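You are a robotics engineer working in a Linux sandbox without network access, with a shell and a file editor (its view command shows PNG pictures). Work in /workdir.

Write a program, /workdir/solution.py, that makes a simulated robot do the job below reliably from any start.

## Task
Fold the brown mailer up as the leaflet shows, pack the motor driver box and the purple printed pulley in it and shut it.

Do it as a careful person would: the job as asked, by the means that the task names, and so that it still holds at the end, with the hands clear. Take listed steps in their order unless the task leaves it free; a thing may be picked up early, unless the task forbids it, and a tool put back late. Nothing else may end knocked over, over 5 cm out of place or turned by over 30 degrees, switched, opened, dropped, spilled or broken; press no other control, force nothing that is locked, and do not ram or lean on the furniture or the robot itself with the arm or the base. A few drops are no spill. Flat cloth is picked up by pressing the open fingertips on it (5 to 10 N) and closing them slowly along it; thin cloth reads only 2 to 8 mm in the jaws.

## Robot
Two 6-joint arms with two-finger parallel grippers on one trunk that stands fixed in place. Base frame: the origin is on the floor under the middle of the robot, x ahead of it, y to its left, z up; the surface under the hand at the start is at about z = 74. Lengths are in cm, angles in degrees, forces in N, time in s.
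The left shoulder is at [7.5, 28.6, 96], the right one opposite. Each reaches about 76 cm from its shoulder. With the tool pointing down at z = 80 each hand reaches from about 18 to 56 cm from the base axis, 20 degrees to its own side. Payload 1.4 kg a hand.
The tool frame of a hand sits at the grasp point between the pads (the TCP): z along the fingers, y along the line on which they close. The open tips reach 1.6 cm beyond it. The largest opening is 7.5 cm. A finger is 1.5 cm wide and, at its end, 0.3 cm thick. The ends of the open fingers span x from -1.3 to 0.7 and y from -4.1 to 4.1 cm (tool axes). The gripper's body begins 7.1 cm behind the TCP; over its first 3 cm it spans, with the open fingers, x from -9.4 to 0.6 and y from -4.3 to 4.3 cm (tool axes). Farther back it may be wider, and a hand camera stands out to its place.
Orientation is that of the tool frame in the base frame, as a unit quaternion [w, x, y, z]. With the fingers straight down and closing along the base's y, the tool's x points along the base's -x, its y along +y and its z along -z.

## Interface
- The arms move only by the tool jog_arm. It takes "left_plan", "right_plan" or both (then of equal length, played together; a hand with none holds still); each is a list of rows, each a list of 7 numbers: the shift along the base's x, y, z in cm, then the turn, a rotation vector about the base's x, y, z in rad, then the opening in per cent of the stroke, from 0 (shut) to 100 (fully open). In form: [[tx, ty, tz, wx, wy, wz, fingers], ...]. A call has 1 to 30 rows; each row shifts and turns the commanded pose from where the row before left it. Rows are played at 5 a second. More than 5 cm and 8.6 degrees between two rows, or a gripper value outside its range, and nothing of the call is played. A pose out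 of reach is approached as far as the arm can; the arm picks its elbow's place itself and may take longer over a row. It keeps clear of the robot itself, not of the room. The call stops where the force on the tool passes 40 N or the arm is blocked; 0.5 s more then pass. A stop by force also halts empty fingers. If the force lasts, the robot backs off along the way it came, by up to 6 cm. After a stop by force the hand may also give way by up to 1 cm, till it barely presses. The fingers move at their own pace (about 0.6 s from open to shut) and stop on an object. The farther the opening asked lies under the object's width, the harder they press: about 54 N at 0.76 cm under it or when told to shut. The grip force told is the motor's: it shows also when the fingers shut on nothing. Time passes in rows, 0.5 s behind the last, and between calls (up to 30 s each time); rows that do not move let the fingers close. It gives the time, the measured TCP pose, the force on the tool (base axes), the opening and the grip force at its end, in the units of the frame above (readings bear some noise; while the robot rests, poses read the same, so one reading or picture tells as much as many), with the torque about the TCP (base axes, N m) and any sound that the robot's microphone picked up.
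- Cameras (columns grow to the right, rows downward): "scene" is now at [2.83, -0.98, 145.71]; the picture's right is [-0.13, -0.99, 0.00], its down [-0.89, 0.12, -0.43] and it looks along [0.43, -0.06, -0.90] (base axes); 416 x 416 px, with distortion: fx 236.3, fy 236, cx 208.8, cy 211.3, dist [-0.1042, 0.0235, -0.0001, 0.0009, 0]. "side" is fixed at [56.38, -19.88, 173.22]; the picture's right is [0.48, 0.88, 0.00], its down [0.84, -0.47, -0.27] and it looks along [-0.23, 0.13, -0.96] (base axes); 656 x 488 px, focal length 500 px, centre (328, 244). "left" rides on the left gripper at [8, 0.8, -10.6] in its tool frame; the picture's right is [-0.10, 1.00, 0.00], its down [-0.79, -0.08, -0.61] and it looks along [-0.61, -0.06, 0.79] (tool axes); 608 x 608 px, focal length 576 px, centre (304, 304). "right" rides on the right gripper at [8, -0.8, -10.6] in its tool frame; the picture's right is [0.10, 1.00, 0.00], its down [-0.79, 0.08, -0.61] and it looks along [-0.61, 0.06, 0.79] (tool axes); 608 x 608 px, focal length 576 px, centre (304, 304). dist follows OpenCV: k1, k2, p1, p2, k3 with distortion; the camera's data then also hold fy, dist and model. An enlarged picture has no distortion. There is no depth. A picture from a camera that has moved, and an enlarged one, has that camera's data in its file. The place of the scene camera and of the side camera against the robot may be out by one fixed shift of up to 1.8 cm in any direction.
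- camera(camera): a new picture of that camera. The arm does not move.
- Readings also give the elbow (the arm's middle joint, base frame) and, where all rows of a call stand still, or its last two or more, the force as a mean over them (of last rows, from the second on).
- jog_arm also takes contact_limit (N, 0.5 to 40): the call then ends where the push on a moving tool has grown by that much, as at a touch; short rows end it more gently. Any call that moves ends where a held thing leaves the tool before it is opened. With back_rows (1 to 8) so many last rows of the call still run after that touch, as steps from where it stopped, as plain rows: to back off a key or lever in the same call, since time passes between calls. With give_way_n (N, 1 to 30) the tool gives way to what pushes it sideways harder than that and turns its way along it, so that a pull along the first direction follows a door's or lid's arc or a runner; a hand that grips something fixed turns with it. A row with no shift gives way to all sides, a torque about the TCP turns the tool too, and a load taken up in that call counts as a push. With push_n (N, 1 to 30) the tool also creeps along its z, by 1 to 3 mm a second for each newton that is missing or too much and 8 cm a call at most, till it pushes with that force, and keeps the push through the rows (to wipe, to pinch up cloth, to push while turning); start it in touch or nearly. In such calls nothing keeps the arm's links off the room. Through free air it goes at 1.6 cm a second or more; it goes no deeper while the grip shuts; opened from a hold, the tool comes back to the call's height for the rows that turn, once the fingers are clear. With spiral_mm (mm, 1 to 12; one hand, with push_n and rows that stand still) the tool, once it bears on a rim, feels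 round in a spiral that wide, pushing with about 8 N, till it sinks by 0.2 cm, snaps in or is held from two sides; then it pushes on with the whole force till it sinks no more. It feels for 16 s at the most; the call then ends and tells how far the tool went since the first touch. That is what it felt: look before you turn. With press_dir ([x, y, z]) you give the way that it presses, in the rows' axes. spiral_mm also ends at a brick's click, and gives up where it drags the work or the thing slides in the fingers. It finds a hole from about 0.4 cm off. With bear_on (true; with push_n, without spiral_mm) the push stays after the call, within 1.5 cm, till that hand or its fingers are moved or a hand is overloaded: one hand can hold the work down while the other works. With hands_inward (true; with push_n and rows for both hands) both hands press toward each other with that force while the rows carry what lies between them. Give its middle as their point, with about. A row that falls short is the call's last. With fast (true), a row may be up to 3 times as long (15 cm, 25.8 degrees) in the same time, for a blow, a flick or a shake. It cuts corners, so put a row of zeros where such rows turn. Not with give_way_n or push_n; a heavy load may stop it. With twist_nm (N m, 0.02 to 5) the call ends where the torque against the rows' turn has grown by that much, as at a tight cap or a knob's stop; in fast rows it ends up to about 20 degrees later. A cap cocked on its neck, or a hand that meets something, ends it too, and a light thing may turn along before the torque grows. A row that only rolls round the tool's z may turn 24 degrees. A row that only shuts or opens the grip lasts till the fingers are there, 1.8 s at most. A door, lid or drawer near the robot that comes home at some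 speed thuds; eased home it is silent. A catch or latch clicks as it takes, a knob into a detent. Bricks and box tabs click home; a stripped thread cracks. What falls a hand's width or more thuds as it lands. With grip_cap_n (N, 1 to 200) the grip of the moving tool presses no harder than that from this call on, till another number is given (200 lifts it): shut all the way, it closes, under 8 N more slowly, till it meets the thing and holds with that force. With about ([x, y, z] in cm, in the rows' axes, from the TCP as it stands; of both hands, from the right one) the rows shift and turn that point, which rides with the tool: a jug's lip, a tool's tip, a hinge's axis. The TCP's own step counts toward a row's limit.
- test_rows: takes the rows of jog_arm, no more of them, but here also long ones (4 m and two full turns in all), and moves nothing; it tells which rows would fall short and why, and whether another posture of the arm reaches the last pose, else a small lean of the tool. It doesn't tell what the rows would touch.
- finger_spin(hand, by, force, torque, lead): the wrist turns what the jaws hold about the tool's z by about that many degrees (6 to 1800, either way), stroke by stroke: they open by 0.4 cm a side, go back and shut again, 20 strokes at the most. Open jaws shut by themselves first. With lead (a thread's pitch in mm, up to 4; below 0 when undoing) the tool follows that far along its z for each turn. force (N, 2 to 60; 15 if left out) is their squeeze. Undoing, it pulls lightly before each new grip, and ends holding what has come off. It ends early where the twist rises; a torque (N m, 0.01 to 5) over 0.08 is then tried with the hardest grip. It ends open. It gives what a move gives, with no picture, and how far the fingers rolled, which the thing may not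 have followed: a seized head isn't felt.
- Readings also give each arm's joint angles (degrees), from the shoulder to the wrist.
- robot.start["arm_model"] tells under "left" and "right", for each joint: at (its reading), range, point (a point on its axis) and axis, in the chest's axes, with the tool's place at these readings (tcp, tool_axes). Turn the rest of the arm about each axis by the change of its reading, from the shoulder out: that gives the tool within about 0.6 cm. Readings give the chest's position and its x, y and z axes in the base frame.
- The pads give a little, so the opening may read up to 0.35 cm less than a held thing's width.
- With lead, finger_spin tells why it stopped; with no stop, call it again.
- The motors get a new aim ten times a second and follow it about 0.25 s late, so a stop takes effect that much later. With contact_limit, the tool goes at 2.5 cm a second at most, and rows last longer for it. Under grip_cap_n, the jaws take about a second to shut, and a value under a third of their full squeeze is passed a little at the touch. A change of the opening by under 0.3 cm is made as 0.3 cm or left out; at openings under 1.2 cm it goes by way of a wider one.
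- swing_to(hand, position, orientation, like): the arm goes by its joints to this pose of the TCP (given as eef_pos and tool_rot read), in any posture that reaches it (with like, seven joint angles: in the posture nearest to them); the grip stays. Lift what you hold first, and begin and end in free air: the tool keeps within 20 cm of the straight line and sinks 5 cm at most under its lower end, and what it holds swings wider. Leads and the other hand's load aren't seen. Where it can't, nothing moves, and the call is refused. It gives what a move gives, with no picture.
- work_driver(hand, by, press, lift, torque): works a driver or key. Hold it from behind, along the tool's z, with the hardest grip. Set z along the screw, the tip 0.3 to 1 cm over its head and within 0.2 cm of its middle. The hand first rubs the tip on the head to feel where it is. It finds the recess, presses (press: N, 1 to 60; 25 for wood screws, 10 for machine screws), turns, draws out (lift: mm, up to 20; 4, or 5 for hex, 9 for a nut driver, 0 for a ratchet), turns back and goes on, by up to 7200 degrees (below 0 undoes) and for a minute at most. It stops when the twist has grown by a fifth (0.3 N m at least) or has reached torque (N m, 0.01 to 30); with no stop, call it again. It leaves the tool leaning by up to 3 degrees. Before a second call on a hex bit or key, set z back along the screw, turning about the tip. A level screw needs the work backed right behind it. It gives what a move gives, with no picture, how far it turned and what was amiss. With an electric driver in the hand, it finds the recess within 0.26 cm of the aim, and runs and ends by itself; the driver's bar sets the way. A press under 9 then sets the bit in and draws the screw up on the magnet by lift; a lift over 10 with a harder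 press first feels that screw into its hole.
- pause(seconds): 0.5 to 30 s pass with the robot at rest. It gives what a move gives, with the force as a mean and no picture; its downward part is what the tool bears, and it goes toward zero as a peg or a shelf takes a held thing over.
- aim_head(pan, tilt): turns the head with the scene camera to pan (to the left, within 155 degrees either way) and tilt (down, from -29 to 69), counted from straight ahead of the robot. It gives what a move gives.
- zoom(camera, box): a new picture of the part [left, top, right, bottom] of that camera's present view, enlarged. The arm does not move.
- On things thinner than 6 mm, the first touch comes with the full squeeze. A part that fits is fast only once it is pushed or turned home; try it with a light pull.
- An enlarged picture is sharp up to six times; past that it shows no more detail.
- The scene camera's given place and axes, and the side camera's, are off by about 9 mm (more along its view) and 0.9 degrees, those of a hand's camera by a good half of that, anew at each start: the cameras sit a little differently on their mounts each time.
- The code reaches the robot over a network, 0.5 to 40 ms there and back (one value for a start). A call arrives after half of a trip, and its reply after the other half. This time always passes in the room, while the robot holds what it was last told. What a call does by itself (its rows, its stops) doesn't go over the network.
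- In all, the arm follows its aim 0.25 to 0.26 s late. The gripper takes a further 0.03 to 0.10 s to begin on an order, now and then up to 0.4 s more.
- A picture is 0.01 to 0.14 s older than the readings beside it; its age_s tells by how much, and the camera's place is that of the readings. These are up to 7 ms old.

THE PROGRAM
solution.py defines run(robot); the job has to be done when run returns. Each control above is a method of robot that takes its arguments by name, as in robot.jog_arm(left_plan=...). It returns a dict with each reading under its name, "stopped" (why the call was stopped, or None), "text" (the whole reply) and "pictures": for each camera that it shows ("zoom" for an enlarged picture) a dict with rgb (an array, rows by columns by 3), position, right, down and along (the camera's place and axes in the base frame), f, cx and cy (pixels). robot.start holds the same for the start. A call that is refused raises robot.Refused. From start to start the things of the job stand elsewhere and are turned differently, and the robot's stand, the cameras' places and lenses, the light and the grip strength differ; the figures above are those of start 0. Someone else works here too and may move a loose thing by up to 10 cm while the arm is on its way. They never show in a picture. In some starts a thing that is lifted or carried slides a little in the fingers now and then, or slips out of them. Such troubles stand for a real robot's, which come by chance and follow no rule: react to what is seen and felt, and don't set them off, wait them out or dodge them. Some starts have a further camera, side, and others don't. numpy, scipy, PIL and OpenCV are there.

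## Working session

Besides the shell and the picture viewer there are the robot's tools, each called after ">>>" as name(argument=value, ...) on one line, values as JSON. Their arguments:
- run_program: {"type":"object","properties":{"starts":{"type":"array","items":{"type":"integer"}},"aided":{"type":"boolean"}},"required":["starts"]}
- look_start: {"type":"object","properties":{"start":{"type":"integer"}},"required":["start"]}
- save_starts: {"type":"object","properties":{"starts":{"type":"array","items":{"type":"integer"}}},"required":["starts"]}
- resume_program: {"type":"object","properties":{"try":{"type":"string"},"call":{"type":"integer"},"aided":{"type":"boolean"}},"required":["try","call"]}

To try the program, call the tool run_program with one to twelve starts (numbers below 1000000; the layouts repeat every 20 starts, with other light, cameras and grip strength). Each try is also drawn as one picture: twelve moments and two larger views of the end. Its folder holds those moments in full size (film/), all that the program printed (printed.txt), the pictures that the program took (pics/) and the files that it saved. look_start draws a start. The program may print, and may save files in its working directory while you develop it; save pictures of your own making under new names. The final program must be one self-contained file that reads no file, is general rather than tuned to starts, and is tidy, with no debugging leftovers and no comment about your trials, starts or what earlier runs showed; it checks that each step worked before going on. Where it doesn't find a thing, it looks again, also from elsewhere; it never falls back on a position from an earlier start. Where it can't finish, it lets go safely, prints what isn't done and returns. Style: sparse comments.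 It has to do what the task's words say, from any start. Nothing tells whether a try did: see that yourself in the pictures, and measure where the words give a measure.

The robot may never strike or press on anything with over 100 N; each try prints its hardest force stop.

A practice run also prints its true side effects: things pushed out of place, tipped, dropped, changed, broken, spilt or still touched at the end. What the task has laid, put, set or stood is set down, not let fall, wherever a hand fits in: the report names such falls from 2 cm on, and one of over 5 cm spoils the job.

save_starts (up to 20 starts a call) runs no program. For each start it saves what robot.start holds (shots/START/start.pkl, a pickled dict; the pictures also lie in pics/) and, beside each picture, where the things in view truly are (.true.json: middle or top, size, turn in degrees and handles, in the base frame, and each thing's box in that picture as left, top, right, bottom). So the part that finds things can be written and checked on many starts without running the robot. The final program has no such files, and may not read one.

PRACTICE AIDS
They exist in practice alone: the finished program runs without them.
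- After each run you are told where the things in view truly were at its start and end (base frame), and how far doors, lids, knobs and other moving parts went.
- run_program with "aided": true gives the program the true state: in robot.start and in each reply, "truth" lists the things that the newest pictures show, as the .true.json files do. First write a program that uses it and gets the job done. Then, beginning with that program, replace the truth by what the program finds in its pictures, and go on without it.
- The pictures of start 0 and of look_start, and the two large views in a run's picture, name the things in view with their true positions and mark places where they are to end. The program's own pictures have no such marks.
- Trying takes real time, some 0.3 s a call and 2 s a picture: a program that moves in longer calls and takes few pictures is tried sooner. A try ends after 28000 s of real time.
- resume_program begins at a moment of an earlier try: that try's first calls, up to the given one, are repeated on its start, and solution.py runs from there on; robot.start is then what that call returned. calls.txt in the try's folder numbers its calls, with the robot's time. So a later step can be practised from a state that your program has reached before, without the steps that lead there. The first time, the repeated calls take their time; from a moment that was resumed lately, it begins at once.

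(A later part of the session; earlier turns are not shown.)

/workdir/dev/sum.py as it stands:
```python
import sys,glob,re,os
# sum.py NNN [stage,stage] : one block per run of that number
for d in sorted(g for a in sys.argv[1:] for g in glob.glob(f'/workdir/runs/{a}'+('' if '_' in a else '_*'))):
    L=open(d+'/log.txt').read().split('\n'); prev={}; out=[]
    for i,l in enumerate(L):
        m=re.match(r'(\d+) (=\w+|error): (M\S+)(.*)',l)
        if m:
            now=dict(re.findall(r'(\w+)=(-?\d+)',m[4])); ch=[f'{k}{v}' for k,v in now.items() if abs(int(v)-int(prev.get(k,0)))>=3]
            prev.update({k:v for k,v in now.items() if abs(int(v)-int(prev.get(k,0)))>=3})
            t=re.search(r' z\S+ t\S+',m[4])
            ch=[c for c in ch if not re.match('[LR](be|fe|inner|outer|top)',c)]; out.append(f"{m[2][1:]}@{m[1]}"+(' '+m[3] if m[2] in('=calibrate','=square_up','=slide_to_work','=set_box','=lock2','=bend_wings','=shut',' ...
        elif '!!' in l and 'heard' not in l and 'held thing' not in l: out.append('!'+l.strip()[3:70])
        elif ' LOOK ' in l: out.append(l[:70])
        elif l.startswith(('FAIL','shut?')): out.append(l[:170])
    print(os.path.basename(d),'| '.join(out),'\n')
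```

```bash
cd /workdir/dev; python3 sum.py 098 | cut -c250-900; echo; grep -n "" ../runs/098_start208/log.txt | tail -62 | cut -c1-230
```

```text
-7.3,0| ears1@300 back71| raise1@309| nudge1@318 back84| 489 LOOK lock_side d1.4 y1 q0.70 back99/82 lid15/100 tuck0/-97 Lbear-2| 515 LOOK lock_side d1.4 y7 q0.00 wide back99/82 lid15/74 tuck0/-68 Lbe| FAIL lock110 lock_side172 look27 look66 Failed('the mailer is not to be seen as it should stand') 

aise1@172| nudge1@181 back88| lock1@196| change_hands@207| ears2@225| raise2@234| lock2@250 M37.0,5.0,0| pack1@286| pack2@310| bend_wings@358 M33.4,0.4,2 Lwing87 Rwing88| shut? 88,85:228+136 80,91:223+140 53,68:225+116 38,58:224+119 16,50:208+115| shut@403 M33.2,0.7,3 back91 lid92 tuck88 

172 back75| raise1@181 back78| nudge1@206| !220 ["left OOR: row 18 (row 18: the arm would meet the robot's body| FAIL lock110 lock_side166 knead_side142 Failed('an arm was stopped: out of reach') 


104:164 sweep_41: Lbe=72 | l 1.9,13.8,6.0 e-0.1,-0.1,-0.2 r0,-0,0 F2,-2,-3 w0.0 
105:166 sweep_38: | l -7.6,12.1,1.9 e-0.0,-0.2,0.1 r-0,-0,-0 F2,1,-1 w0.0 
106:167 sweep_39: Lfe=133 | l -2.6,7.1,1.7 e-0.1,0.4,-0.1 r1,0,0 F2,2,0 w0.0 f+/Lfear*@2 f-/Lfear*@2
107:168 sweep_40: Lfe=165 | l -3.7,5.7,1.7 e0.3,0.3,-0.1 r0,-0,0 F1,1,-0 w0.0 f-/front*@5 f-/Lfear*@3
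108:169 sweep_41: Lfe=85 | l -2.5,13.8,5.6 e-0.3,-0.0,-0.2 r0,0,-0 F-0,-1,-2 w0.0 
109:170 fold_e53: r-9.7,9.0 | l -1.8,23.9,8.9 e-0.1,-0.1,0.0 r0,-0,-0 F2,2,-1 w0.0 
110:171 look fold_ears d0.1 y0 q0.94
111:172 =ears1: M35.9,7.6,3 back=75 front=88 Lbe=72? Lfe=85 Lwing=-3? lid=2 Rbe=-16 
112:CK ears1 call 172 clock 238 real 60
113:173 raise_80: | l -0.8,23.6,2.6 e-0.2,0.0,0.1 r0,-0,0 F-4,-3,2 w0.0 
114:174 steady12: M36.2,7.4,2 z2.2 t10 back=78 Router=3 Rtop=7 | r -5.6,-6.0,3.3 e0.2,0.2,0.8 r0,-1,-0 F-3,-1,4 w0.2 f+/front*@2 f+/Rfear*@4 f-/front*@2 f-/Rfear*@4
115:175 raise_82: | l -1.5,20.1,0.3 e-0.2,0.1,-0.2 r0,0,-0 F2,2,-2 w0.0 f+/T+0.0 f+/Linner*@0 f-/T+0.3 f-/Linner*@0
116:176 steady12: M36.1,7.2,2 Linner=3 Louter=7 Ltop=4 Router=1 Rtop=1 | r -5.6,-5.8,2.0 e1.4,1.4,2.0 r5,-2,1 F-3,-6,6 w0.2 f+/front*@2 f+/Rfear*@5 f-/front*@4 f-/Rfear*@5
117:177 look raise_side d0.1 y1 q0.93
118:178 push_s72: M36.1,7.3,2 Lbe=76 Linner=8 Louter=51 Ltop=9 | l -0.8,14.6,9.5 e-0.0,0.3,-0.2 r1,-0,-0 F2,2,-0 w0.0 f+/Linner*@1 f-/Linner*@1
119:179 push_s73: Lbe=85 Lfe=88 Louter=75 | l -0.9,10.2,10.7 e-0.2,0.4,-0.2 r1,-0,0 F-1,1,2 w0.0 f+/Linner*@1 f-/Linner*@2
120:180 look push_side_up d0.1 y1 q0.85 Lbear71/85
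121:181 =raise1: M36.1,7.3,2 back=78? front=89 Lbe=85 Lfe=88 Linner=7 Lwing=-3 Louter=76 Ltop=8 lid=2? Rbe=-16 
122:CK raise1 call 181 clock 250 real 24
123:182 right_106: back=76 Lfe=85 Linner=1 Louter=37 Ltop=1 | l -0.9,21.8,8.9 e-0.2,-0.2,-0.1 r-0,0,-0 F-1,-1,-2 w0.0 
124:183 nudge_98: M36.2,7.3,2 Lbe=72 | l 10.4,6.1,12.8 e-0.4,-0.1,-0.2 r-0,0,-0 F-0,1,0 w0.0 f-/lid0.3@4
125:184 nudge_99: M36.1,7.3,2 back=90 Lbe=70 Lwing=-0 lid=8 | l 5.6,6.2,13.0 e0.3,0.1,0.0 r-1,-1,0 F3,1,-1 w0.0 f+/lid0.3@1 f+/Lwing0.3@4
126:185 nudge_100: M36.2,7.4,2 back=86 lid=3 | l -0.4,22.7,12.9 e0.0,-0.2,-0.1 r-0,-1,-0 F5,3,-3 w0.0 
127:186 right_108: M36.2,7.3,2 Louter=21 | l -0.7,20.0,4.2 e0.1,0.6,-0.1 r1,-1,0 F-1,5,0 w0.0 f+/Linner*@1 f-/Linner*@0
128:187 push_s72: back=79 Lbe=76 Linner=14 Louter=46 Ltop=14 | l -0.6,14.6,10.3 e0.2,0.2,0.5 r-0,-1,0 F2,5,3 w0.0 f+/Linner*@0
129:188 push_s73: Lbe=80 Louter=61 Ltop=30 | l -0.6,9.8,11.3 e0.1,-0.1,0.4 r-0,-1,-0 F-2,2,1 w0.0 
130:189 look push_side_up d0.2 y0 q0.79 Ltop7/30
131:190 right_106: Linner=1 Louter=22 Ltop=12 | l -1.1,21.8,9.0 e-0.2,-0.3,-0.0 r-0,0,0 F0,-1,-1 w0.0 
132:191 nudge_98: Lbe=72 | l 9.8,6.0,12.9 e-0.2,-0.1,-0.1 r-0,-0,0 F6,1,-1 w0.0 
133:192 nudge_99: M36.2,7.4,2 back=91 lid=7 | l 5.4,6.1,12.9 e0.4,0.0,-0.1 r-0,-1,0 F-2,0,-0 w0.0 f+/lid0.2@1 f+/Lwing0.2@4 f-/lid0.3@0 f-/Lwing0.3@3
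134:193 nudge_100: back=87 lid=3 | l -0.3,22.9,12.9 e0.1,-0.0,-0.1 r-0,-0,-0 F6,3,-2 w0.0 
135:194 right_108: Louter=19 | l -1.0,19.4,4.1 e-0.2,0.0,-0.2 r0,0,-0 F2,2,-2 w0.0 f-/Linner*@1
136:195 push_s72: back=78 Lbe=78 Louter=52 Ltop=16 | l -0.8,14.4,9.5 e-0.0,0.1,-0.2 r0,-0,-0 F2,1,-0 w0.0 f+/Linner*@1 f-/Linner*@1
137:196 push_s73: Lbe=84 Lfe=88 Linner=5 Louter=71 Ltop=19 | l -1.0,10.1,10.8 e-0.2,0.3,-0.2 r1,0,0 F-2,2,1 w0.0 f+/Linner*@1 f-/Linner*@2
138:197 look push_side_up d0.2 y1 q0.86 back83/77 lid-5/3
139:198 right_106: Linner=1 Louter=31 Ltop=12 | l -1.3,21.8,8.8 e-0.3,-0.3,-0.2 r-0,0,0 F-1,-1,-2 w0.0 
140:199 nudge_98: Lbe=72 | l 9.6,6.0,12.7 e-0.2,-0.1,-0.3 r-0,-0,-0 F8,2,-2 w0.0 f-/lid0.3@4
141:200 nudge_99: M36.2,7.4,3 back=92 Lbe=70 lid=7 | l 5.3,6.0,13.0 e0.4,-0.1,-0.0 r-0,-1,-0 F3,0,-1 w0.0 f+/lid0.3@0
142:201 nudge_100: back=88 lid=3 | l -0.1,22.9,12.9 e-0.0,-0.1,-0.2 r-0,-0,-0 F4,2,-2 w0.0 
143:202 right_108: M36.2,7.4,2 Lfe=85 Linner=6 Louter=10 Ltop=20 | l -1.1,20.0,4.1 e-0.2,0.6,-0.1 r1,0,0 F1,6,2 w0.0 f+/Linner0.2@0 f-/Linner*@0
144:203 push_s72: back=78 Lbe=77 Linner=3 Louter=51 Ltop=15 | l -0.9,14.5,9.5 e-0.0,0.1,-0.2 r0,-0,0 F3,3,-3 w0.0 f+/Linner*@1 f-/Linner*@1
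145:204 push_s73: Lbe=84 Lfe=87 Linner=5 Louter=71 Ltop=20 | l -1.0,10.1,10.7 e-0.2,0.2,-0.3 r1,-0,0 F-3,2,-2 w0.0 f+/Linner*@1 f-/Linner*@2
146:205 look push_side_up d0.2 y1 q0.85 back85/77 lid-7/3 Ltop7/20
147:206 =nudge1: M36.2,7.4,2 back=77 front=88 Lbe=84 Lfe=87 Linner=5 Louter=71 Ltop=20 lid=3? Rbe=-16 
148:CK nudge1 call 206 clock 297 real 95
149:207 roll_s128: Lbe=95 Lfe=90 Linner=15 Louter=90 Ltop=60 | l -0.5,6.8,6.3 e0.2,-0.4,0.6 r-1,-1,-0 F-0,1,4 w5.8 f+/Louter*@0 f-/Linner*@0
150:208 roll_s129: Lbe=89 Linner=69 Louter=88 Ltop=67 | l -0.4,6.8,3.5 e0.3,-1.1,0.6 r-2,-1,-1 F-1,1,4 w4.0 f+/Lfear*@1 f+/Louter*@2 f+/Ltop*@2 f+/Linner*@2
151:209 roll_s130: Linner=90 Ltop=62 | l -0.1,7.3,2.5 e0.6,-1.1,0.7 r-2,-2,-0 F0,-0,4 w3.9 f+/Lfear*@2 f+/Louter*@1 f+/Ltop*@3 f+/Linner*@3
152:210 roll_s132: Linner=103 Ltop=58 | l -0.1,7.6,2.6 e0.6,-1.2,-0.0 r-2,-1,0 F2,-1,0 w2.7 f+/Lfear*@1 f+/Louter*@2 f+/Ltop*@3 f+/Linner*@3
153:211 roll_s133: M36.2,7.5,2 back=79 Linner=122 Louter=90 Ltop=56 | l -0.0,8.0,2.9 e0.7,-1.5,0.1 r-4,-2,1 F2,-2,-0 w1.4 f+/Lfear*@1 f+/Louter*@2 f+/Ltop*@3 f+/Linner*@1
154:   !! 212 ['stopped in row 8 (left hand): the held thing left the tool; the commanded pose is now the measured one']
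155:213 roll_s134: M36.2,7.7,2 | l -0.1,8.1,2.7 e2.0,-1.3,1.3 r-3,-4,0 F-3,2,6 w1.3 f+/Lfear*@1 f+/Lbear0.3@2 f+/Louter*@2 f+/Ltop*@3 f+/Linner*@2
156:214 knead_140: Linner=116 Ltop=53 | l -0.1,7.8,2.6 e0.7,-0.6,0.2 r-0,-1,-0 F1,-1,-0 w1.8 f+/Lfear*@1 f+/Lbear0.3@2 f+/Louter*@2 f+/Ltop*@3 f+/Linner*@3
157:215 knead_141: M36.1,7.8,2 Linner=121 Ltop=58 | l -0.1,7.9,2.7 e0.5,-0.8,0.2 r-2,-1,0 F0,0,-0 w1.1 f+/Lfear*@2 f+/Louter*@2 f+/Ltop*@3 f+/Linner*@1
158:216 knead_142: Ltop=61 | l -0.4,8.1,2.1 e4.4,-2.4,2.7 r-5,-9,1 F-0,-0,13 w1.1 f+/Lfear*@2 f+/Louter*@2 f+/Ltop*@4 f+/Linner*@2
159:217 knead_143: | l -0.1,7.9,2.1 e0.5,-0.8,-0.0 r-2,-1,1 F-1,0,0 w1.1 f+/Lfear*@2 f+/Lbear0.2@2 f+/Louter*@2 f+/Ltop*@4 f+/Linner*@2
160:218 knead_140: M36.0,7.8,3 Linner=114 Ltop=56 | l -0.0,7.7,2.4 e0.4,-0.6,0.0 r-1,-1,0 F0,-2,-2 w1.8 f+/Lfear*@2 f+/Lbear0.2@2 f+/Louter*@2 f+/Ltop*@4 f+/Linner*@3
161:219 knead_141: M36.0,7.9,2 Linner=121 Ltop=59 | l -0.2,7.9,2.5 e0.3,-0.7,0.1 r-2,-0,1 F1,0,0 w1.0 f+/Lfear*@2 f+/Louter*@3 f+/Ltop*@3 f+/Linner*@1
162:   !! 220 ["left OOR: row 18 (row 18: the arm would meet the robot's body; short by 0.4 cm a
163:220 knead_142: | l -0.6,8.0,2.4 e0.0,0.0,0.0 r0,0,0 F-1,2,19 w0.9 f+/Lfear*@1 f+/Louter*@2 f+/Ltop*@4 f+/Linner*@1
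164:FAIL lock110 lock_side166 knead_side142 Failed('an arm was stopped: out of reach')
165:220 error: 
```

```bash
cd /workdir/dev; grep -n "" ../runs/098_start200/log.txt | sed -n '14,75p' | cut -c1-200
```

```text
14:58 look hold d0.0 y-0 q0.96
15:59 hold14: | l 5.7,11.0,0.3 e2.1,-1.2,2.5 r-4,-4,-0 F-5,1,11 w3.5 f+/T-0.0 f+/Lbear*@0 f-/T-0.0 f-/Louter*@0
16:60 look hold d0.0 y-0 q0.96
17:62 look hold d0.0 y0 q0.96
18:63 hold14: | r 6.0,-10.6,0.5 e1.9,2.0,1.6 r5,-3,1 F-0,-2,9 w3.5 f+/T+0.2 f+/Rbear*@0 f-/T+0.2 f-/Router*@0
19:64 look hold d0.0 y-0 q0.96
20:65 square42: M29.3,-7.1,-5 | l 5.0,10.5,0.5 e5.0,-0.5,2.8 r-3,-10,1 F4,4,11 w3.5 f+/T+0.1 f+/Lbear*@0 f-/T+0.1 f-/Louter*@0 | r 6.5,-11.2,0.4 e-0.8,2.0,1.4 r5,3,0 F-5,2,10 w3.5 f+/T-0.0 f+/Rbear*@0
21:66 releas19: | l 5.0,10.9,4.2 e-0.0,0.4,-0.3 r0,0,0 F-1,-0,-3 w3.5  | r 6.2,-11.0,4.1 e-0.2,0.2,-0.3 r0,1,0 F-2,0,-2 w3.5 
22:68 look square_up d0.0 y-0 q0.95
23:69 =square_up: M29.3,-7.1,-5 
24:CK square_up call 69 clock 73 real 29
25:71 look hold d0.1 y-0 q0.94
26:72 hold14: | l 15.9,5.3,-0.3 e6.6,-5.4,8.8 r-14,-12,-1 F-4,3,24 w7.5 f+/T-0.8 f+/lid*@1 f-/T-0.6 f-/back0.3@1 f-/lid*@1
27:73 look hold d0.1 y-0 q0.94
28:75 pry_wi61: | r 17.3,-12.7,0.2 e0.2,0.1,0.7 r1,-0,-0 F-2,-0,3 w4.5 f+/T-0.4 | l 15.8,5.3,-0.4 e6.6,-5.4,8.8 r-13,-12,-1 F-3,2,24 w7.5 f+/T-0.9 f+/lid*@1 f-/T-0.7 f-/back0.2@1 f-/lid*@1
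29:76 pry_wi62: | r 17.3,-11.0,0.2 e0.5,-1.2,0.8 r-1,-0,-1 F-2,-3,4 w4.5 f+/T-0.4 f+/Rwing0.2@0 | l 15.8,5.3,-0.4 e6.5,-4.5,8.5 r-12,-12,0 F2,1,24 w7.5 f+/T-0.9 f+/lid*@1 f-/T-0.7 f-/back0.2@1 f-/lid*
30:77 pry_wi63: | r 17.1,-9.5,0.4 e0.4,-6.7,-2.3 r-14,-0,-3 F2,-14,0 w4.6 f+/T-0.3 f+/Rwing*@0 | l 15.9,4.8,-0.1 e6.4,-1.3,7.8 r-6,-10,3 F0,8,24 w7.5 f+/T-0.6 f+/lid*@0 f-/T-0.4 f-/back0.3@1 f-/lid*@0
31:78 pry_wi68: | r 16.2,-2.8,3.7 e-0.7,-0.7,-1.0 r-3,1,1 F0,1,-1 w4.5  | l 15.9,4.8,-0.1 e6.4,-1.3,7.8 r-6,-10,3 F-0,9,23 w7.5 f+/T-0.6 f+/lid*@0 f-/T-0.4 f-/back0.3@1 f-/lid*@0
32:79 pry_wi72: | r 17.5,-12.1,3.1 e-0.1,0.2,-0.3 r0,1,-0 F-6,-1,0 w4.5  | l 15.8,5.3,-0.4 e6.6,-5.4,8.7 r-13,-12,-1 F-2,2,24 w7.5 f+/T-0.9 f+/lid*@1 f-/T-0.7 f-/back0.2@1 f-/lid*@1
33:81 pry_wi61: | r 17.2,-12.6,0.2 e0.2,0.1,0.7 r1,-0,-0 F-2,0,4 w4.5 f+/T-0.4 | l 15.8,5.3,-0.5 e6.5,-5.4,8.7 r-13,-12,-1 F-1,1,24 w7.5 f+/T-0.9 f+/lid*@1 f-/T-0.8 f-/back0.1@1 f-/lid*@1
34:82 pry_wi62: | r 17.2,-11.1,0.2 e0.4,-1.2,0.8 r-2,-0,-0 F0,-4,4 w4.5 f+/T-0.4 f+/Rwing0.2@0 | l 15.8,5.2,-0.4 e6.4,-4.5,8.5 r-12,-12,0 F1,4,24 w7.5 f+/T-0.9 f+/lid*@1 f-/T-0.7 f-/back0.1@1 f-/lid*@
35:83 pry_wi63: | r 17.1,-9.5,0.5 e0.5,-6.7,-2.3 r-14,0,-3 F2,-14,-0 w4.6 f+/T-0.3 f+/Rwing*@0 | l 15.9,4.8,-0.2 e6.4,-1.3,7.8 r-6,-10,3 F-5,10,24 w7.5 f+/T-0.6 f+/lid*@1 f-/T-0.5 f-/back0.3@1 f-/lid*
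36:84 pry_wi68: | r 16.5,-3.0,3.6 e-0.4,-0.9,-1.2 r-4,0,1 F-1,2,-0 w4.5  | l 15.9,4.8,-0.2 e6.4,-1.3,7.8 r-6,-10,3 F-3,8,24 w7.5 f+/T-0.6 f+/lid*@1 f-/T-0.5 f-/back0.3@1 f-/lid*@0
37:85 pry_wi72: | r 17.5,-12.1,2.9 e-0.1,0.2,-0.3 r0,0,-0 F3,0,-2 w4.5  | l 15.8,5.4,-0.5 e6.5,-5.3,8.7 r-13,-12,-0 F-2,1,25 w7.5 f+/T-0.9 f+/lid*@1 f-/T-0.7 f-/back0.1@1 f-/lid*@1
38:86 releas19: M29.2,-7.1,-5 | l 15.5,5.4,3.1 e-0.4,0.0,-0.4 r-0,1,-0 F1,0,-1 w7.5 
39:87 leave_96: | r 17.8,-19.0,5.9 e0.0,0.1,-0.1 r-0,-0,-0 F-4,1,1 w3.9 
40:88 look leave_wing d0.1 y-0 q0.94
41:90 look hold d0.1 y-0 q0.93
42:91 hold14: | l 2.4,2.1,0.3 e3.5,-4.3,4.8 r-10,-7,-1 F1,0,18 w2.5 f+/T-0.0 f+/base*@0 f-/T-0.0 f-/base*@0
43:92 look hold d0.1 y-0 q0.93
44:94 pinch_91: M29.2,-7.0,-5 | r 18.1,-8.4,1.7 e0.4,-0.4,-0.1 r-1,-1,-0 F4,-1,-0 w4.0 f+/T+0.2 f+/Rwing*@0
45:95 pinch_92: | r 17.7,-8.6,1.2 e0.0,0.1,0.0 r-0,0,0 F-1,1,1 w1.0 f+/Rwing0.3@0
46:96 pinch_93: | r 17.7,-8.9,1.0 e0.0,0.1,0.1 r-0,-0,0 F-1,0,0 w0.0 
47:98 releas19: | l 2.1,2.2,4.1 e-0.3,0.2,-0.2 r0,1,-0 F0,1,-2 w2.5 
48:99 leave_96: M29.2,-7.2,-5 | r 17.4,-18.7,5.6 e-0.2,0.2,-0.4 r1,1,-0 F-2,1,-1 w4.0 
49:100 look leave_wing d0.0 y-0 q0.94
50:102 look hold d0.0 y-0 q0.94
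51:103 hold14: | l 15.7,5.2,-0.5 e6.4,-5.5,8.7 r-14,-12,-1 F0,0,25 w7.5 f+/T-0.9 f+/lid*@1 f-/T-0.7 f-/back0.0@1 f-/lid*@1
52:104 look hold d0.0 y-0 q0.94
53:106 pry_wi61: | r 17.3,-12.8,0.2 e0.2,-0.0,0.7 r1,-0,-0 F5,1,2 w4.6 f+/T-0.4 | l 15.7,5.2,-0.4 e6.4,-5.5,8.8 r-14,-12,-1 F-2,1,24 w7.5 f+/T-0.9 f+/lid*@1 f-/T-0.7 f-/back0.1@1 f-/lid*@1
54:107 pry_wi62: | r 17.1,-11.1,0.2 e0.3,-1.3,0.8 r-2,-0,-0 F-6,-4,6 w4.6 f+/T-0.5 | l 15.6,5.0,-0.4 e6.3,-4.7,8.5 r-12,-12,-0 F-0,2,24 w7.5 f+/T-0.9 f+/lid*@1 f-/T-0.7 f-/back*@1 f-/lid*@1
55:108 pry_wi63: | r 17.1,-9.5,0.4 e0.4,-6.7,-2.3 r-15,-0,-3 F-2,-15,-0 w4.5 f+/T-0.3 f+/Rwing*@0 | l 15.7,4.6,-0.2 e6.2,-1.5,7.8 r-6,-10,2 F-2,8,22 w7.4 f+/T-0.6 f+/lid*@1 f-/T-0.4 f-/back0.2@1 f-/li
56:109 pry_wi68: | r 16.3,-2.7,4.0 e-0.6,-0.5,-0.8 r-2,1,1 F0,1,-2 w4.4  | l 15.7,4.6,-0.2 e6.2,-1.5,7.8 r-7,-10,2 F-2,8,23 w7.4 f+/T-0.6 f+/lid*@0 f-/T-0.4 f-/back0.2@1 f-/lid*@0
57:110 pry_wi72: | r 17.3,-12.1,3.2 e-0.3,0.3,-0.4 r0,1,0 F-2,0,-1 w4.4  | l 15.6,5.2,-0.5 e6.3,-5.5,8.7 r-14,-12,-1 F-0,1,25 w7.4 f+/T-0.9 f+/lid*@1 f-/T-0.7 f-/back*@1 f-/lid*@1
58:112 pry_wi61: | r 17.2,-12.6,0.2 e0.1,0.1,0.6 r1,-0,0 F-1,-0,3 w4.4 f+/T-0.4 | l 15.6,5.2,-0.5 e6.3,-5.5,8.7 r-14,-12,-1 F-1,1,24 w7.4 f+/T-0.9 f+/lid*@1 f-/T-0.7 f-/back*@1 f-/lid*@1
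59:113 pry_wi62: | r 17.2,-10.6,0.2 e0.4,-0.7,0.7 r-1,-1,-0 F-4,-1,6 w4.4 f+/T-0.5 f+/Rwing*@1 | l 15.6,5.0,-0.4 e6.3,-4.7,8.6 r-12,-12,-1 F-2,2,24 w7.5 f+/T-0.8 f+/lid*@1 f-/T-0.6 f-/back0.0@1 f-/lid
60:114 pry_wi63: | r 17.1,-9.5,0.4 e0.5,-6.7,-2.3 r-14,-0,-3 F-2,-13,0 w4.5 f+/T-0.3 f+/Rwing*@0 | l 15.7,4.6,-0.1 e6.2,-1.5,7.8 r-7,-10,2 F-2,8,23 w7.4 f+/T-0.6 f+/lid*@0 f-/T-0.4 f-/back0.2@1 f-/lid
61:115 pry_wi68: Rwing=15 | r 17.2,-9.4,1.8 e0.3,-6.9,-2.8 r-15,0,-3 F-0,-14,1 w4.5 f+/Rwing*@0 | l 15.7,4.6,-0.1 e6.2,-1.5,7.8 r-7,-10,2 F-2,9,24 w7.4 f+/T-0.6 f+/lid*@0 f-/T-0.4 f-/back0.2@1 f-/lid*
62:116 pry_wi68: Rwing=0 | r 16.4,-2.4,4.8 e-0.5,-0.2,-0.5 r-1,1,1 F1,-0,-0 w4.4  | l 15.7,4.6,-0.2 e6.2,-1.5,7.9 r-7,-10,2 F-0,9,24 w7.4 f+/T-0.6 f+/lid*@0 f-/T-0.4 f-/back0.2@1 f-/lid*@0
63:117 pry_wi72: | r 17.4,-12.1,4.0 e-0.1,0.2,-0.4 r1,1,-0 F3,1,-1 w4.4  | l 15.6,5.2,-0.5 e6.4,-5.5,8.7 r-14,-12,-1 F-2,1,24 w7.4 f+/T-0.9 f+/lid*@1 f-/T-0.7 f-/back*@1 f-/lid*@1
64:118 releas19: | l 15.3,5.2,3.4 e-0.3,-0.0,-0.1 r-0,1,-0 F-3,0,-2 w7.5 
65:119 leave_96: | r 17.7,-19.0,6.2 e0.1,0.1,0.2 r0,-0,0 F3,-0,0 w4.1 
66:120 look leave_wing d0.1 y-0 q0.94
67:122 look hold d0.1 y-0 q0.94
68:123 hold14: | l 2.3,2.1,0.3 e3.4,-4.3,4.8 r-10,-7,-1 F-4,3,17 w2.5 f+/T-0.1 f+/base*@0 f-/T-0.1 f-/base*@0
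69:124 look hold d0.1 y-0 q0.94
70:126 pinch_91: M29.2,-7.1,-4 | r 18.0,-10.3,1.6 e0.5,-1.9,-0.2 r-2,-0,-1 F-2,-6,4 w4.0 f+/T+0.1 f+/Rwing*@0
71:127 pinch_92: | r 17.6,-9.4,1.1 e0.1,-0.4,-0.0 r-0,0,-0 F-1,-0,1 w0.9 f+/Rwing0.3@0
72:128 pinch_93: | r 17.5,-9.5,0.8 e-0.0,-0.2,-0.1 r-0,0,-0 F-2,-0,1 w0.0 f+/Rwing0.3@0
73:130 releas19: | l 2.0,2.1,4.1 e-0.4,0.1,-0.2 r-0,0,-0 F-0,0,-2 w2.5 
74:131 leave_96: M29.2,-7.2,-5 | r 17.4,-18.8,5.6 e-0.2,0.3,-0.4 r0,1,-0 F4,-0,-1 w4.0 
75:132 look leave_wing d0.0 y0 q0.93
```

```bash
cd /workdir/runs; for d in 090_* 098_* 08[5-9]_*; do [ -f $d/log.txt ] || continue; echo "$d $(grep -h -o -E '=(raise_back|ears1|nudge1|ears2): .*' $d/log.txt | sed -E 's/M[-0-9.,]+ //; s/(front|[LR]wing|[LR]inner|[LR]top|[LR]outer|lid|tuck)=[-0-9]+\?? ?//g' | tr '\n' ' ')"; done | cut -c1-230
```

```text
090_start40 =raise_back: back=90 Lbe=-28? Rbe=-28  =ears1: back=79 Lbe=-18 Rbe=82? Rfe=82  =nudge1: back=88? Lbe=-18 Rbe=89 Rfe=89  =ears2: back=89 Lbe=81? Lfe=82? Rbe=90 Rfe=90  
090_start41 =raise_back: back=90 Lbe=-28 Rbe=-28?  =ears1: back=77 Lbe=80? Lfe=82 Rbe=-16  =nudge1: back=87 Lbe=89 Lfe=89 Rbe=-16  =ears2: back=89 Lbe=90 Lfe=90 Rbe=80? Rfe=84?  
090_start42 =raise_back: back=91 Lbe=-30? Rbe=-30  =ears1: back=82 Lbe=-18 Rbe=76? Rfe=84  =nudge1: back=88 Lbe=-18 Rbe=89 Rfe=89  =ears2: back=89 Lbe=79? Lfe=84? Rbe=90 Rfe=90  
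090_start44 =raise_back: back=90 Lbe=-30 Rbe=-30?  =ears1: back=80 Lbe=81? Lfe=83 Rbe=-18  =nudge1: back=88 Lbe=89 Lfe=89 Rbe=-18  =ears2: back=89 Lbe=90 Lfe=90 Rbe=82? Rfe=84?  
090_start45 =raise_back: back=89 Lbe=-26 Rbe=-26?  =ears1: back=79 Lbe=81? Lfe=82 Rbe=-16  =nudge1: back=87 Lbe=88 Lfe=89 Rbe=-16  =ears2: back=89 Lbe=90 Lfe=90 Rbe=82? Rfe=84?  
090_start52 =raise_back: back=90 Lbe=-28 Rbe=-28?  =ears1: back=80 Lbe=83? Lfe=82 Rbe=-17  =nudge1: back=89? Lbe=89 Lfe=89 Rbe=-17  =ears2: back=88 Lbe=90 Lfe=90 Rbe=79? Rfe=84?  
090_start57 =raise_back: back=89 Lbe=-23? Rbe=-23  =ears1: back=78 Lbe=-14 Rbe=80? Rfe=82  =nudge1: back=86 Lbe=-14 Rbe=88 Rfe=89  =ears2: back=89 Lbe=80? Lfe=85? Rbe=90 Rfe=90  
090_start58 
098_start200 =raise_back: back=85 Lbe=-8? Rbe=-8  =ears1: back=71 Lbe=-5 Rbe=82? Rfe=81  =nudge1: back=84? Lbe=-5 Rbe=87 Rfe=88  
098_start206 =raise_back: back=91 Lbe=-31 Rbe=-31?  =ears1: back=79 Lbe=78? Lfe=85 Rbe=-18  =nudge1: back=88 Lbe=89 Lfe=89 Rbe=-18  =ears2: back=88 Lbe=90 Lfe=90 Rbe=81? Rfe=83?  
098_start208 =raise_back: back=88 Lbe=-22 Rbe=-22?  =ears1: back=75 Lbe=72? Lfe=85 Rbe=-16  =nudge1: back=77 Lbe=84 Lfe=87 Rbe=-16  
085_start0 =raise_back: back=92 Lbe=-29? Rbe=-29  =ears1: back=80 Lbe=-15 Rbe=82? Rfe=83  =nudge1: back=90 Lbe=-15 Rbe=82? Rfe=83?  
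085_start10 =raise_back: back=91 Lbe=-32? Rbe=-32  =ears1: back=81 Lbe=-18 Rbe=80? Rfe=84  =nudge1: back=91 Lbe=-18 Rbe=80? Rfe=84?  =ears2: back=89 Lbe=81? Lfe=84? Rbe=90 Rfe=90  
085_start15 =raise_back: back=90 Lbe=-27 Rbe=-27  =ears1: back=79 Lbe=-17 Rbe=80? Rfe=84  =nudge1: back=90 Lbe=-17 Rbe=80? Rfe=84?  =ears2: back=89 Lbe=80? Lfe=84? Rbe=90 Rfe=90  
085_start16 =raise_back: back=92 Lbe=-34 Rbe=-34?  =ears1: back=79 Lbe=80? Lfe=82 Rbe=-20  =nudge1: back=92 Lbe=80? Lfe=82 Rbe=-20  =ears2: back=89 Lbe=90 Lfe=90 Rbe=80? Rfe=84?  
085_start17 =raise_back: back=91 Lbe=-31? Rbe=-31  =ears1: back=77 Lbe=-17 Rbe=76? Rfe=85  =nudge1: back=92 Lbe=-17 Rbe=76? Rfe=85?  
085_start19 =raise_back: back=91 Lbe=-32 Rbe=-32?  =ears1: back=79 Lbe=78? Lfe=84 Rbe=-18  =nudge1: back=91 Lbe=78? Lfe=84? Rbe=-18  =ears2: back=89 Lbe=90 Lfe=90 Rbe=81? Rfe=82?  
085_start8 =raise_back: back=92 Lbe=-35 Rbe=-35?  =ears1: back=80 Lbe=79? Lfe=84 Rbe=-19  =nudge1: back=92 Lbe=79? Lfe=84? Rbe=-19  =ears2: back=88 Lbe=90 Lfe=90 Rbe=81? Rfe=85?  
086_start6 
087_start0 =raise_back: back=90 Lbe=-28? Rbe=-28  =ears1: back=80 Lbe=-17 Rbe=81? Rfe=83  =nudge1: back=88? Lbe=-17 Rbe=89 Rfe=89  
087_start17 =raise_back: back=89 Lbe=-25? Rbe=-25  =ears1: back=78 Lbe=-15 Rbe=82? Rfe=83  =nudge1: back=86 Lbe=-15 Rbe=89 Rfe=89  
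087_start5 =raise_back: back=91 Lbe=-30 Rbe=-30  =ears1: back=80 Lbe=79? Lfe=82 Rbe=-20  =nudge1: back=88 Lbe=89 Lfe=89 Rbe=-20  
087_start6 
088_start10 =raise_back: back=90 Lbe=-27? Rbe=-27  =ears1: back=78 Lbe=-16 Rbe=80? Rfe=84  =nudge1: back=87 Lbe=-16 Rbe=89 Rfe=89  =ears2: back=88 Lbe=81? Lfe=84? Rbe=90 Rfe=90  
088_start11 =raise_back: back=90 Lbe=-28? Rbe=-28  =ears1: back=80 Lbe=-18 Rbe=76? Rfe=84  =nudge1: back=86 Lbe=-18 Rbe=88 Rfe=89  =ears2: back=88 Lbe=79? Lfe=86? Rbe=90 Rfe=90  
088_start21 =raise_back: back=90 Lbe=-29 Rbe=-29?  =ears1: back=78 Lbe=81? Lfe=83 Rbe=-17  =nudge1: back=88? Lbe=89 Lfe=89 Rbe=-17  =ears2: back=88 Lbe=90 Lfe=90 Rbe=79? Rfe=85?  
088_start24 =raise_back: back=91 Lbe=-29 Rbe=-29?  =ears1: back=81 Lbe=81? Lfe=85 Rbe=-17  =nudge1: back=89? Lbe=89 Lfe=89 Rbe=-17  =ears2: back=89 Lbe=90 Lfe=90 Rbe=80? Rfe=83?  
088_start32 =raise_back: back=92 Lbe=-31 Rbe=-31?  =ears1: back=82 Lbe=80? Lfe=82 Rbe=-18  =nudge1: back=90 Lbe=87 Lfe=86 Rbe=-18  
088_start38 =raise_back: back=90 Lbe=-27? Rbe=-27  =ears1: back=80 Lbe=-16 Rbe=80? Rfe=84  =nudge1: back=88? Lbe=-16 Rbe=89 Rfe=89  =ears2: back=89 Lbe=80? Lfe=83? Rbe=90 Rfe=90  
088_start6 =raise_back: back=90 Lbe=-30 Rbe=-30?  =ears1: back=80 Lbe=81? Lfe=82 Rbe=-17  =nudge1: back=88 Lbe=89 Lfe=89 Rbe=-17  =ears2: back=89 Lbe=90 Lfe=90 Rbe=80? Rfe=84?  
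088_start7 =raise_back: back=91 Lbe=-32 Rbe=-32  =ears1: back=81 Lbe=78? Lfe=84 Rbe=-19  =nudge1: back=88 Lbe=89 Lfe=89 Rbe=-19  =ears2: back=89 Lbe=90 Lfe=90 Rbe=80? Rfe=83?  
089_start6 
```

```bash
cd /workdir/runs; for d in 098_start206 090_start40 090_start42 090_start57; do echo $d; grep -E "pry_wi(62|63|68)" $d/log.txt | sed -E 's/\| [lr] 1[56]\.[0-9],-?[3-6]\.[0-9].*//' | cut -c1-130 | head -9; done; echo 200; grep -E "pry_wi(63|68)|pinch_93" 098_start200/log.txt | sed -E 's/\| [lr] 1[56]\.[0-9],-?[3-6]\.[0-9].*//' | cut -c1-130 | tail -32; grep -E "mount|misses|gains" 098_start200/log.txt | cut -c1-300
```

```text
098_start206
76 pry_wi62: | l 17.3,10.9,0.3 e0.4,1.2,1.0 r2,-1,0 F-0,3,5 w4.5 f+/T-0.3 f+/Lwing0.1@0 
77 pry_wi63: | l 17.2,10.0,0.5 e0.7,7.6,-2.1 r15,-1,3 F4,16,1 w4.6 f+/T-0.3 f+/Lwing*@0 
78 pry_wi68: Lwing=19 | l 17.2,9.8,2.1 e0.4,7.7,-2.5 r16,-0,3 F-1,15,1 w4.6 f+/Lwing*@0 
79 pry_wi68: Lwing=26 | l 17.2,9.6,2.7 e0.2,6.6,-2.1 r14,-0,2 F-1,12,2 w4.6 f+/Lwing*@0 
80 pry_wi68: Lwing=35 | l 17.3,9.4,3.3 e-0.0,4.5,-1.0 r10,0,2 F4,7,2 w4.6 f+/Lwing*@0 
090_start40
78 pry_wi62: | r 17.6,-11.2,0.3 e0.6,-1.5,0.9 r-3,-1,-1 F0,-5,5 w4.5 f+/T-0.4 f+/Rwing0.3@0 
79 pry_wi63: | r 17.6,-10.0,0.4 e0.9,-7.5,-2.2 r-16,-1,-2 F-6,-18,2 w4.6 f+/T-0.3 f+/Rwing*@0 
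80 pry_wi68: Rwing=14 | r 17.7,-9.9,1.7 e0.7,-7.7,-2.8 r-17,-0,-3 F0,-15,1 w4.6 f+/Rwing*@0 
81 pry_wi68: Rwing=60 | r 17.6,-8.0,4.9 e0.7,-5.9,-0.3 r-11,-0,-3 F2,-10,10 w4.6 f+/Rwing*@0 
090_start42
78 pry_wi62: | r 17.4,-12.5,0.3 e0.6,-2.7,1.2 r-3,-1,-1 F-1,-5,8 w4.5 f+/T-0.3 
79 pry_wi63: | r 17.3,-9.9,0.6 e1.0,-7.7,-1.8 r-15,-2,-3 F-4,-15,2 w4.6 f+/T-0.1 f+/Rwing*@0 
80 pry_wi68: Rwing=12 | r 17.4,-9.8,1.7 e0.8,-7.9,-2.7 r-16,-1,-3 F3,-13,-1 w4.6 f+/Rwing*@0 
81 pry_wi68: Rwing=25 | r 17.3,-9.5,2.8 e0.8,-7.5,-2.3 r-15,-1,-3 F-2,-15,2 w4.6 f+/Rwing*@0 
82 pry_wi68: Rwing=37 | r 17.3,-9.3,3.6 e0.3,-4.6,-0.8 r-9,-0,-2 F3,-7,3 w4.5 f+/Rwing*@0 
090_start57
78 pry_wi62: | r 17.2,-11.4,0.4 e0.5,-1.6,1.1 r-3,-1,-1 F-0,-4,5 w4.5 f+/T-0.2 
79 pry_wi63: | r 17.1,-9.8,0.7 e0.8,-7.2,-1.6 r-15,-2,-2 F-0,-15,1 w4.6 f+/T-0.0 f+/Rwing*@0 
80 pry_wi68: Rwing=11 | r 17.1,-9.8,1.7 e0.5,-7.4,-2.5 r-16,-1,-2 F-4,-14,1 w4.6 f+/Rwing*@0 
81 pry_wi68: Rwing=25 | r 17.1,-9.4,2.8 e0.5,-7.1,-2.0 r-15,-1,-2 F-5,-15,4 w4.6 f+/Rwing*@0 
82 pry_wi68: Rwing=36 | r 17.1,-9.3,3.6 e0.1,-4.5,-0.7 r-10,0,-2 F-6,-8,3 w4.5 f+/Rwing*@0 
200
77 pry_wi63: | r 17.1,-9.5,0.4 e0.4,-6.7,-2.3 r-14,-0,-3 F2,-14,0 w4.6 f+/T-0.3 f+/Rwing*@0 
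78 pry_wi68: | r 16.2,-2.8,3.7 e-0.7,-0.7,-1.0 r-3,1,1 F0,1,-1 w4.5  
83 pry_wi63: | r 17.1,-9.5,0.5 e0.5,-6.7,-2.3 r-14,0,-3 F2,-14,-0 w4.6 f+/T-0.3 f+/Rwing*@0 
84 pry_wi68: 
96 pinch_93: | r 17.7,-8.9,1.0 e0.0,0.1,0.1 r-0,-0,0 F-1,0,0 w0.0 
108 pry_wi63: | r 17.1,-9.5,0.4 e0.4,-6.7,-2.3 r-15,-0,-3 F-2,-15,-0 w4.5 f+/T-0.3 f+/Rwing*@0 
109 pry_wi68: | r 16.3,-2.7,4.0 e-0.6,-0.5,-0.8 r-2,1,1 F0,1,-2 w4.4  
114 pry_wi63: | r 17.1,-9.5,0.4 e0.5,-6.7,-2.3 r-14,-0,-3 F-2,-13,0 w4.5 f+/T-0.3 f+/Rwing*@0 
115 pry_wi68: Rwing=15 | r 17.2,-9.4,1.8 e0.3,-6.9,-2.8 r-15,0,-3 F-0,-14,1 w4.5 f+/Rwing*@0 
116 pry_wi68: Rwing=0 | r 16.4,-2.4,4.8 e-0.5,-0.2,-0.5 r-1,1,1 F1,-0,-0 w4.4  
128 pinch_93: | r 17.5,-9.5,0.8 e-0.0,-0.2,-0.1 r-0,0,-0 F-2,-0,1 w0.0 f+/Rwing0.3@0
140 pry_wi63: | r 17.1,-9.3,0.5 e0.4,-6.7,-2.2 r-14,0,-3 F-7,-14,2 w4.7 f+/T-0.3 f+/Rwing*@0 
141 pry_wi68: Rwing=15 | r 17.2,-9.2,1.8 e0.2,-6.8,-2.8 r-15,1,-3 F-0,-14,0 w4.7 f+/Rwing*@0 
142 pry_wi68: Rwing=0 | r 16.7,-2.4,4.7 e-0.3,-0.4,-0.6 r-1,0,1 F6,2,-2 w4.5  
147 pry_wi63: | r 17.4,-9.3,0.5 e0.6,-6.7,-2.2 r-14,-1,-3 F4,-15,-1 w4.7 f+/T-0.3 f+/Rwing*@0 
148 pry_wi68: 
160 pinch_93: | r 17.8,-8.7,0.9 e0.1,0.1,0.0 r-0,-0,0 F1,0,0 w0.0 
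172 pry_wi63: M29.2,-7.3,-5 | r 17.3,-9.6,0.5 e0.6,-6.8,-2.2 r-14,-0,-3 F3,-13,-0 w4.5 f+/T-0.3 f+/Rwing*@0 
173 pry_wi68: 
178 pry_wi63: | r 17.3,-9.5,0.5 e0.5,-6.8,-2.2 r-14,-0,-3 F-1,-15,0 w4.5 f+/T-0.3 f+/Rwing*@0 
179 pry_wi68: 
191 pinch_93: | r 17.7,-9.3,1.0 e0.1,-0.1,0.1 r0,-0,0 F-0,-0,1 w0.0 
203 pry_wi63: | r 17.3,-9.4,0.4 e0.6,-6.7,-2.2 r-14,-1,-2 F-5,-15,1 w4.6 f+/T-0.3 f+/Rwing*@0 
204 pry_wi68: Rwing=16 | r 17.4,-9.3,1.9 e0.4,-6.9,-2.7 r-15,-0,-3 F-0,-12,-2 w4.6 f+/Rwing*@0 
205 pry_wi68: Rwing=1 | r 16.3,-2.7,4.4 e-0.6,-0.2,-0.7 r-1,0,1 F0,-0,-1 w4.5  
210 pry_wi63: | r 17.1,-9.4,0.5 e0.4,-6.7,-2.2 r-14,-0,-3 F1,-15,0 w4.6 f+/T-0.3 f+/Rwing*@0 
211 pry_wi68: Rwing=19 | r 17.1,-9.3,2.0 e0.2,-6.9,-2.5 r-15,0,-2 F-1,-13,1 w4.6 f+/Rwing*@0 
212 pry_wi68: Rwing=25 | r 17.2,-9.2,2.6 e0.1,-6.0,-2.3 r-13,1,-3 F1,-11,1 w4.6 f+/Rwing*@0 
213 pry_wi68: Rwing=36 | r 17.2,-8.9,3.3 e-0.0,-4.3,-1.3 r-9,1,-2 F2,-7,1 w4.6 f+/Rwing*@0 
226 pinch_93: M29.3,-7.5,-4 lid=3 Rwing=46 | r 18.1,-8.7,1.9 e0.6,0.4,1.0 r2,2,-3 F1,1,2 w0.3 f+/Rwing*@1
gains [1.   0.99 1.01] [1.02 0.99 0.99]
mount [  8.04   0.85 -10.85] [0.81 0.89 0.65 0.8  0.89 0.78 0.97 0.87 0.93]
gains [1.   0.99 1.01] [0.99 0.99 1.02]
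mount [  7.96  -0.85 -10.67] [0.85 0.81 0.62 0.84 0.84 0.74 0.95 0.81 0.94 0.75]
misses [0.07 0.2  0.17 0.08 0.1  0.17 0.02 0.28 0.16 0.14 0.15 0.2  0.11 0.09 0.36 0.15 0.32 0.32 0.24] [ 0.74 -0.41 -0.09  1.22] sag [0.1  0.14 0.11 0.57 0.26 0.61] [0.1  0.13 0.13 0.61 0.44 0.64]
```

```bash
cd /workdir/runs; awk '/^22[4-9] |^2[3-7][0-9] /' 098_start200/log.txt | sed -E 's/ f[-+]\/[A-Za-z]+[-+*0-9.]*(@[0-9])?//g' | cut -c1-170 | grep -v " look " 
```

```text
225 pinch_92: M29.2,-7.4,-5 Rwing=36 | r 18.3,-9.0,1.3 e0.5,-0.3,0.1 r0,-1,-0 F6,-4,-2 w1.0
226 pinch_93: M29.3,-7.5,-4 lid=3 Rwing=46 | r 18.1,-8.7,1.9 e0.6,0.4,1.0 r2,2,-3 F1,1,2 w0.3
227 =take_wing: M29.3,-7.5,-4 lid=3 Rwing=46 
228 slide_125: back=58 lid=24 Rwing=38 tuck=-5 | r 7.3,-9.2,12.0 e0.4,-0.0,0.2 r2,3,-3 F6,-2,-3 w0.2
229 slide_126: back=24 lid=34 tuck=-1 | r 12.8,-9.2,9.1 e-0.4,0.0,-0.1 r-1,1,0 F1,-2,2 w0.2
230 releas19: M29.5,-7.2,-5 Rwing=36 | l 1.4,2.3,3.5 e-0.5,0.5,-0.8 r1,1,-0 F2,-1,-2 w2.5 
231 slide_128: M29.6,-7.1,-5 lid=31 | l 2.6,19.6,8.0 e-0.1,0.4,-0.6 r2,0,1 F3,-1,-1 w7.5 
232 slide_131: M34.1,-7.1,-1 back=29 lid=27 Rwing=34 | r 12.7,-9.4,9.2 e-0.6,0.1,0.0 r1,2,-0 F-4,-0,1 w0.2
233 slide_133: M34.8,-6.2,-3 back=22 lid=23 Rwing=23 | r 14.5,-9.8,7.6 e-0.3,0.3,0.5 r0,0,-0 F-3,0,2 w0.2
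234 slide_134: M34.7,-6.2,-4 lid=14 | r 14.9,-9.6,7.4 e-0.2,0.2,0.2 r0,1,-0 F-1,1,0 w4.0 
235 slide_135: | r 14.5,-14.9,9.9 e-0.3,0.2,-0.1 r0,0,-0 F-6,4,0 w4.0 
237 =slide_to_work: M34.7,-6.2,-4 back=22? lid=14 Rwing=22 
240 hold14: | l -0.4,19.3,0.3 e3.2,-1.8,2.9 r-6,-6,-0 F-6,0,21 w7.5
242 press_151: | r 22.7,-16.5,6.0 e-0.1,0.3,0.1 r0,-0,1 F0,-1,-2 w0.0 
243 press_152: M34.7,-6.1,-4 z1.8 t8 back=66 Linner=3 Louter=2 Ltop=3 lid=30 | r 7.5,-3.5,17.6 e0.7,0.0,-0.5 r-0,-1,-0 F3,-1,-0 w0.0
244 press_153: M34.7,-6.2,-4 back=110 Linner=0 Louter=0 Ltop=-0 lid=27 | r 0.5,-4.8,9.5 e0.8,0.2,0.4 r1,-2,-0 F-1,-0,1 w0.0
245 press_154: back=117 lid=16 | r 2.3,-2.6,4.7 e0.7,0.4,0.7 r1,-2,-0 F-1,-2,3 w0.0
246 press_156: back=136 Lbe=-2 Rbe=-2 | r 1.1,-2.9,3.1 e3.3,1.7,1.7 r4,-7,0 F3,1,6 w0.0
247 press_156: back=140 Lbe=-6 Rbe=-6 | r 1.2,-2.8,2.5 e5.7,2.9,2.5 r6,-12,0 F5,-0,10 w0.0
248 press_156: back=142 Lbe=-11 Rbe=-11 | r 0.9,-3.0,2.2 e6.8,3.5,3.1 r7,-14,0 F5,-1,15 w0.0
249 press_156: back=144 Lbe=-17 Rbe=-17 | r 0.7,-3.0,2.0 e7.9,4.2,3.4 r9,-17,1 F4,-1,17 w0.0
250 press_156: back=147 Lbe=-22 Rbe=-22 | r 0.5,-3.0,1.8 e9.0,4.9,3.7 r10,-19,1 F5,-0,22 w0.0
252 press_160: M34.6,-6.2,-4 back=85 Lbe=-8 Rbe=-8 | r 11.5,-16.9,17.5 e-0.2,0.0,0.1 r-0,0,0 F-4,1,-0 w0.0 
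253 releas19: | l -0.8,19.4,3.8 e-0.4,0.2,-0.5 r1,1,0 F1,-0,-1 w7.5 
257 =raise_back: M34.6,-6.2,-4 back=85 Lbe=-8? lid=16 Rbe=-8 Rwing=22 
258 raise_188: | r 1.4,-14.2,15.7 e-0.1,-0.0,-0.1 r-0,1,-0 F4,-2,1 w6.0 
259 raise_189: | r 4.1,-9.5,11.4 e-0.1,0.1,0.2 r-0,-0,-0 F-1,-1,-0 w6.0 
260 raise_190: M35.6,-6.6,-1 back=88 lid=19 Rwing=18 | r 2.4,-9.3,11.3 e-0.2,0.1,0.1 r-0,0,0 F-1,-1,0 w0.2
261 raise_203: M36.5,-6.0,-4 z0.9 t10 back=70 lid=15 Rwing=26 | r 8.4,-9.3,10.9 e0.2,0.4,0.5 r1,-1,1 F-5,0,-0 w0.2
262 raise_205: M36.7,-6.0,-4 z2.4 t27 Rbe=-6 Rwing=31 | r 11.4,-9.1,9.4 e0.2,0.5,0.7 r2,-1,0 F-2,1,1 w0.2
264 raise_205: M37.5,-6.1,-3 z3.3 t38 lid=17 | r 13.0,-9.1,7.9 e-0.3,0.4,0.4 r0,0,-0 F-4,1,0 w0.2
267 raise_210: | l -5.7,6.6,7.3 e-0.4,0.6,-0.4 r1,0,1 F-3,5,2 w7.5 
268 raise_211: M37.6,-6.4,-3 z3.4 t38 front=24 Rwing=33 | l -4.0,6.4,8.5 e0.2,0.1,0.2 r0,-2,1 F-1,2,1 w0.2
269 raise_219: M37.0,-6.2,-3 z0.1 t2 front=88 Lbe=-5 lid=23 Rwing=22 | l -5.5,6.3,2.2 e0.4,0.3,0.1 r1,-2,1 F-4,4,3 w0.2 | r 3.6,-9.2,11.2 e-0.2,0.1,-0.1 r0,1,0 F6,-1,-0 w
270 raise_220: M37.1,-6.2,-3 | l -5.7,6.3,1.8 e1.7,-1.3,1.4 r-3,-4,-0 F2,0,8 w0.2
272 raise_224: back=76 lid=11 Rwing=-7 | r 6.3,-9.8,11.3 e0.7,-0.1,0.2 r-2,-3,0 F-6,-0,1 w0.2
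273 raise_226: M37.1,-6.2,-4 back=79 lid=17 Rwing=-24 | r 5.8,-9.9,11.4 e-0.2,-0.3,-0.0 r-2,0,-1 F-4,2,-1 w0.2
274 raise_227: M37.1,-6.2,-3 back=75 Rwing=-7 | r 6.1,-9.6,11.4 e-0.2,0.1,-0.0 r0,0,-0 F5,-2,-0 w0.2
275 raise_228: Rwing=-3 | r 6.2,-9.7,11.3 e-0.2,0.0,-0.1 r-0,0,-0 F1,-1,1 w4.0 
276 raise_229: | r 6.5,-14.4,16.1 e-0.3,0.3,-0.2 r-0,0,0 F-5,1,-2 w4.0 
278 =raise_front: M37.1,-6.2,-3 back=75 front=87 Lbe=-5 lid=16 Rbe=-5 Rwing=-3 
279 steady12: M37.4,-7.2,0 | l -5.8,6.1,1.9 e0.5,0.3,0.5 r0,-1,1 F-2,3,4 w0.2
```

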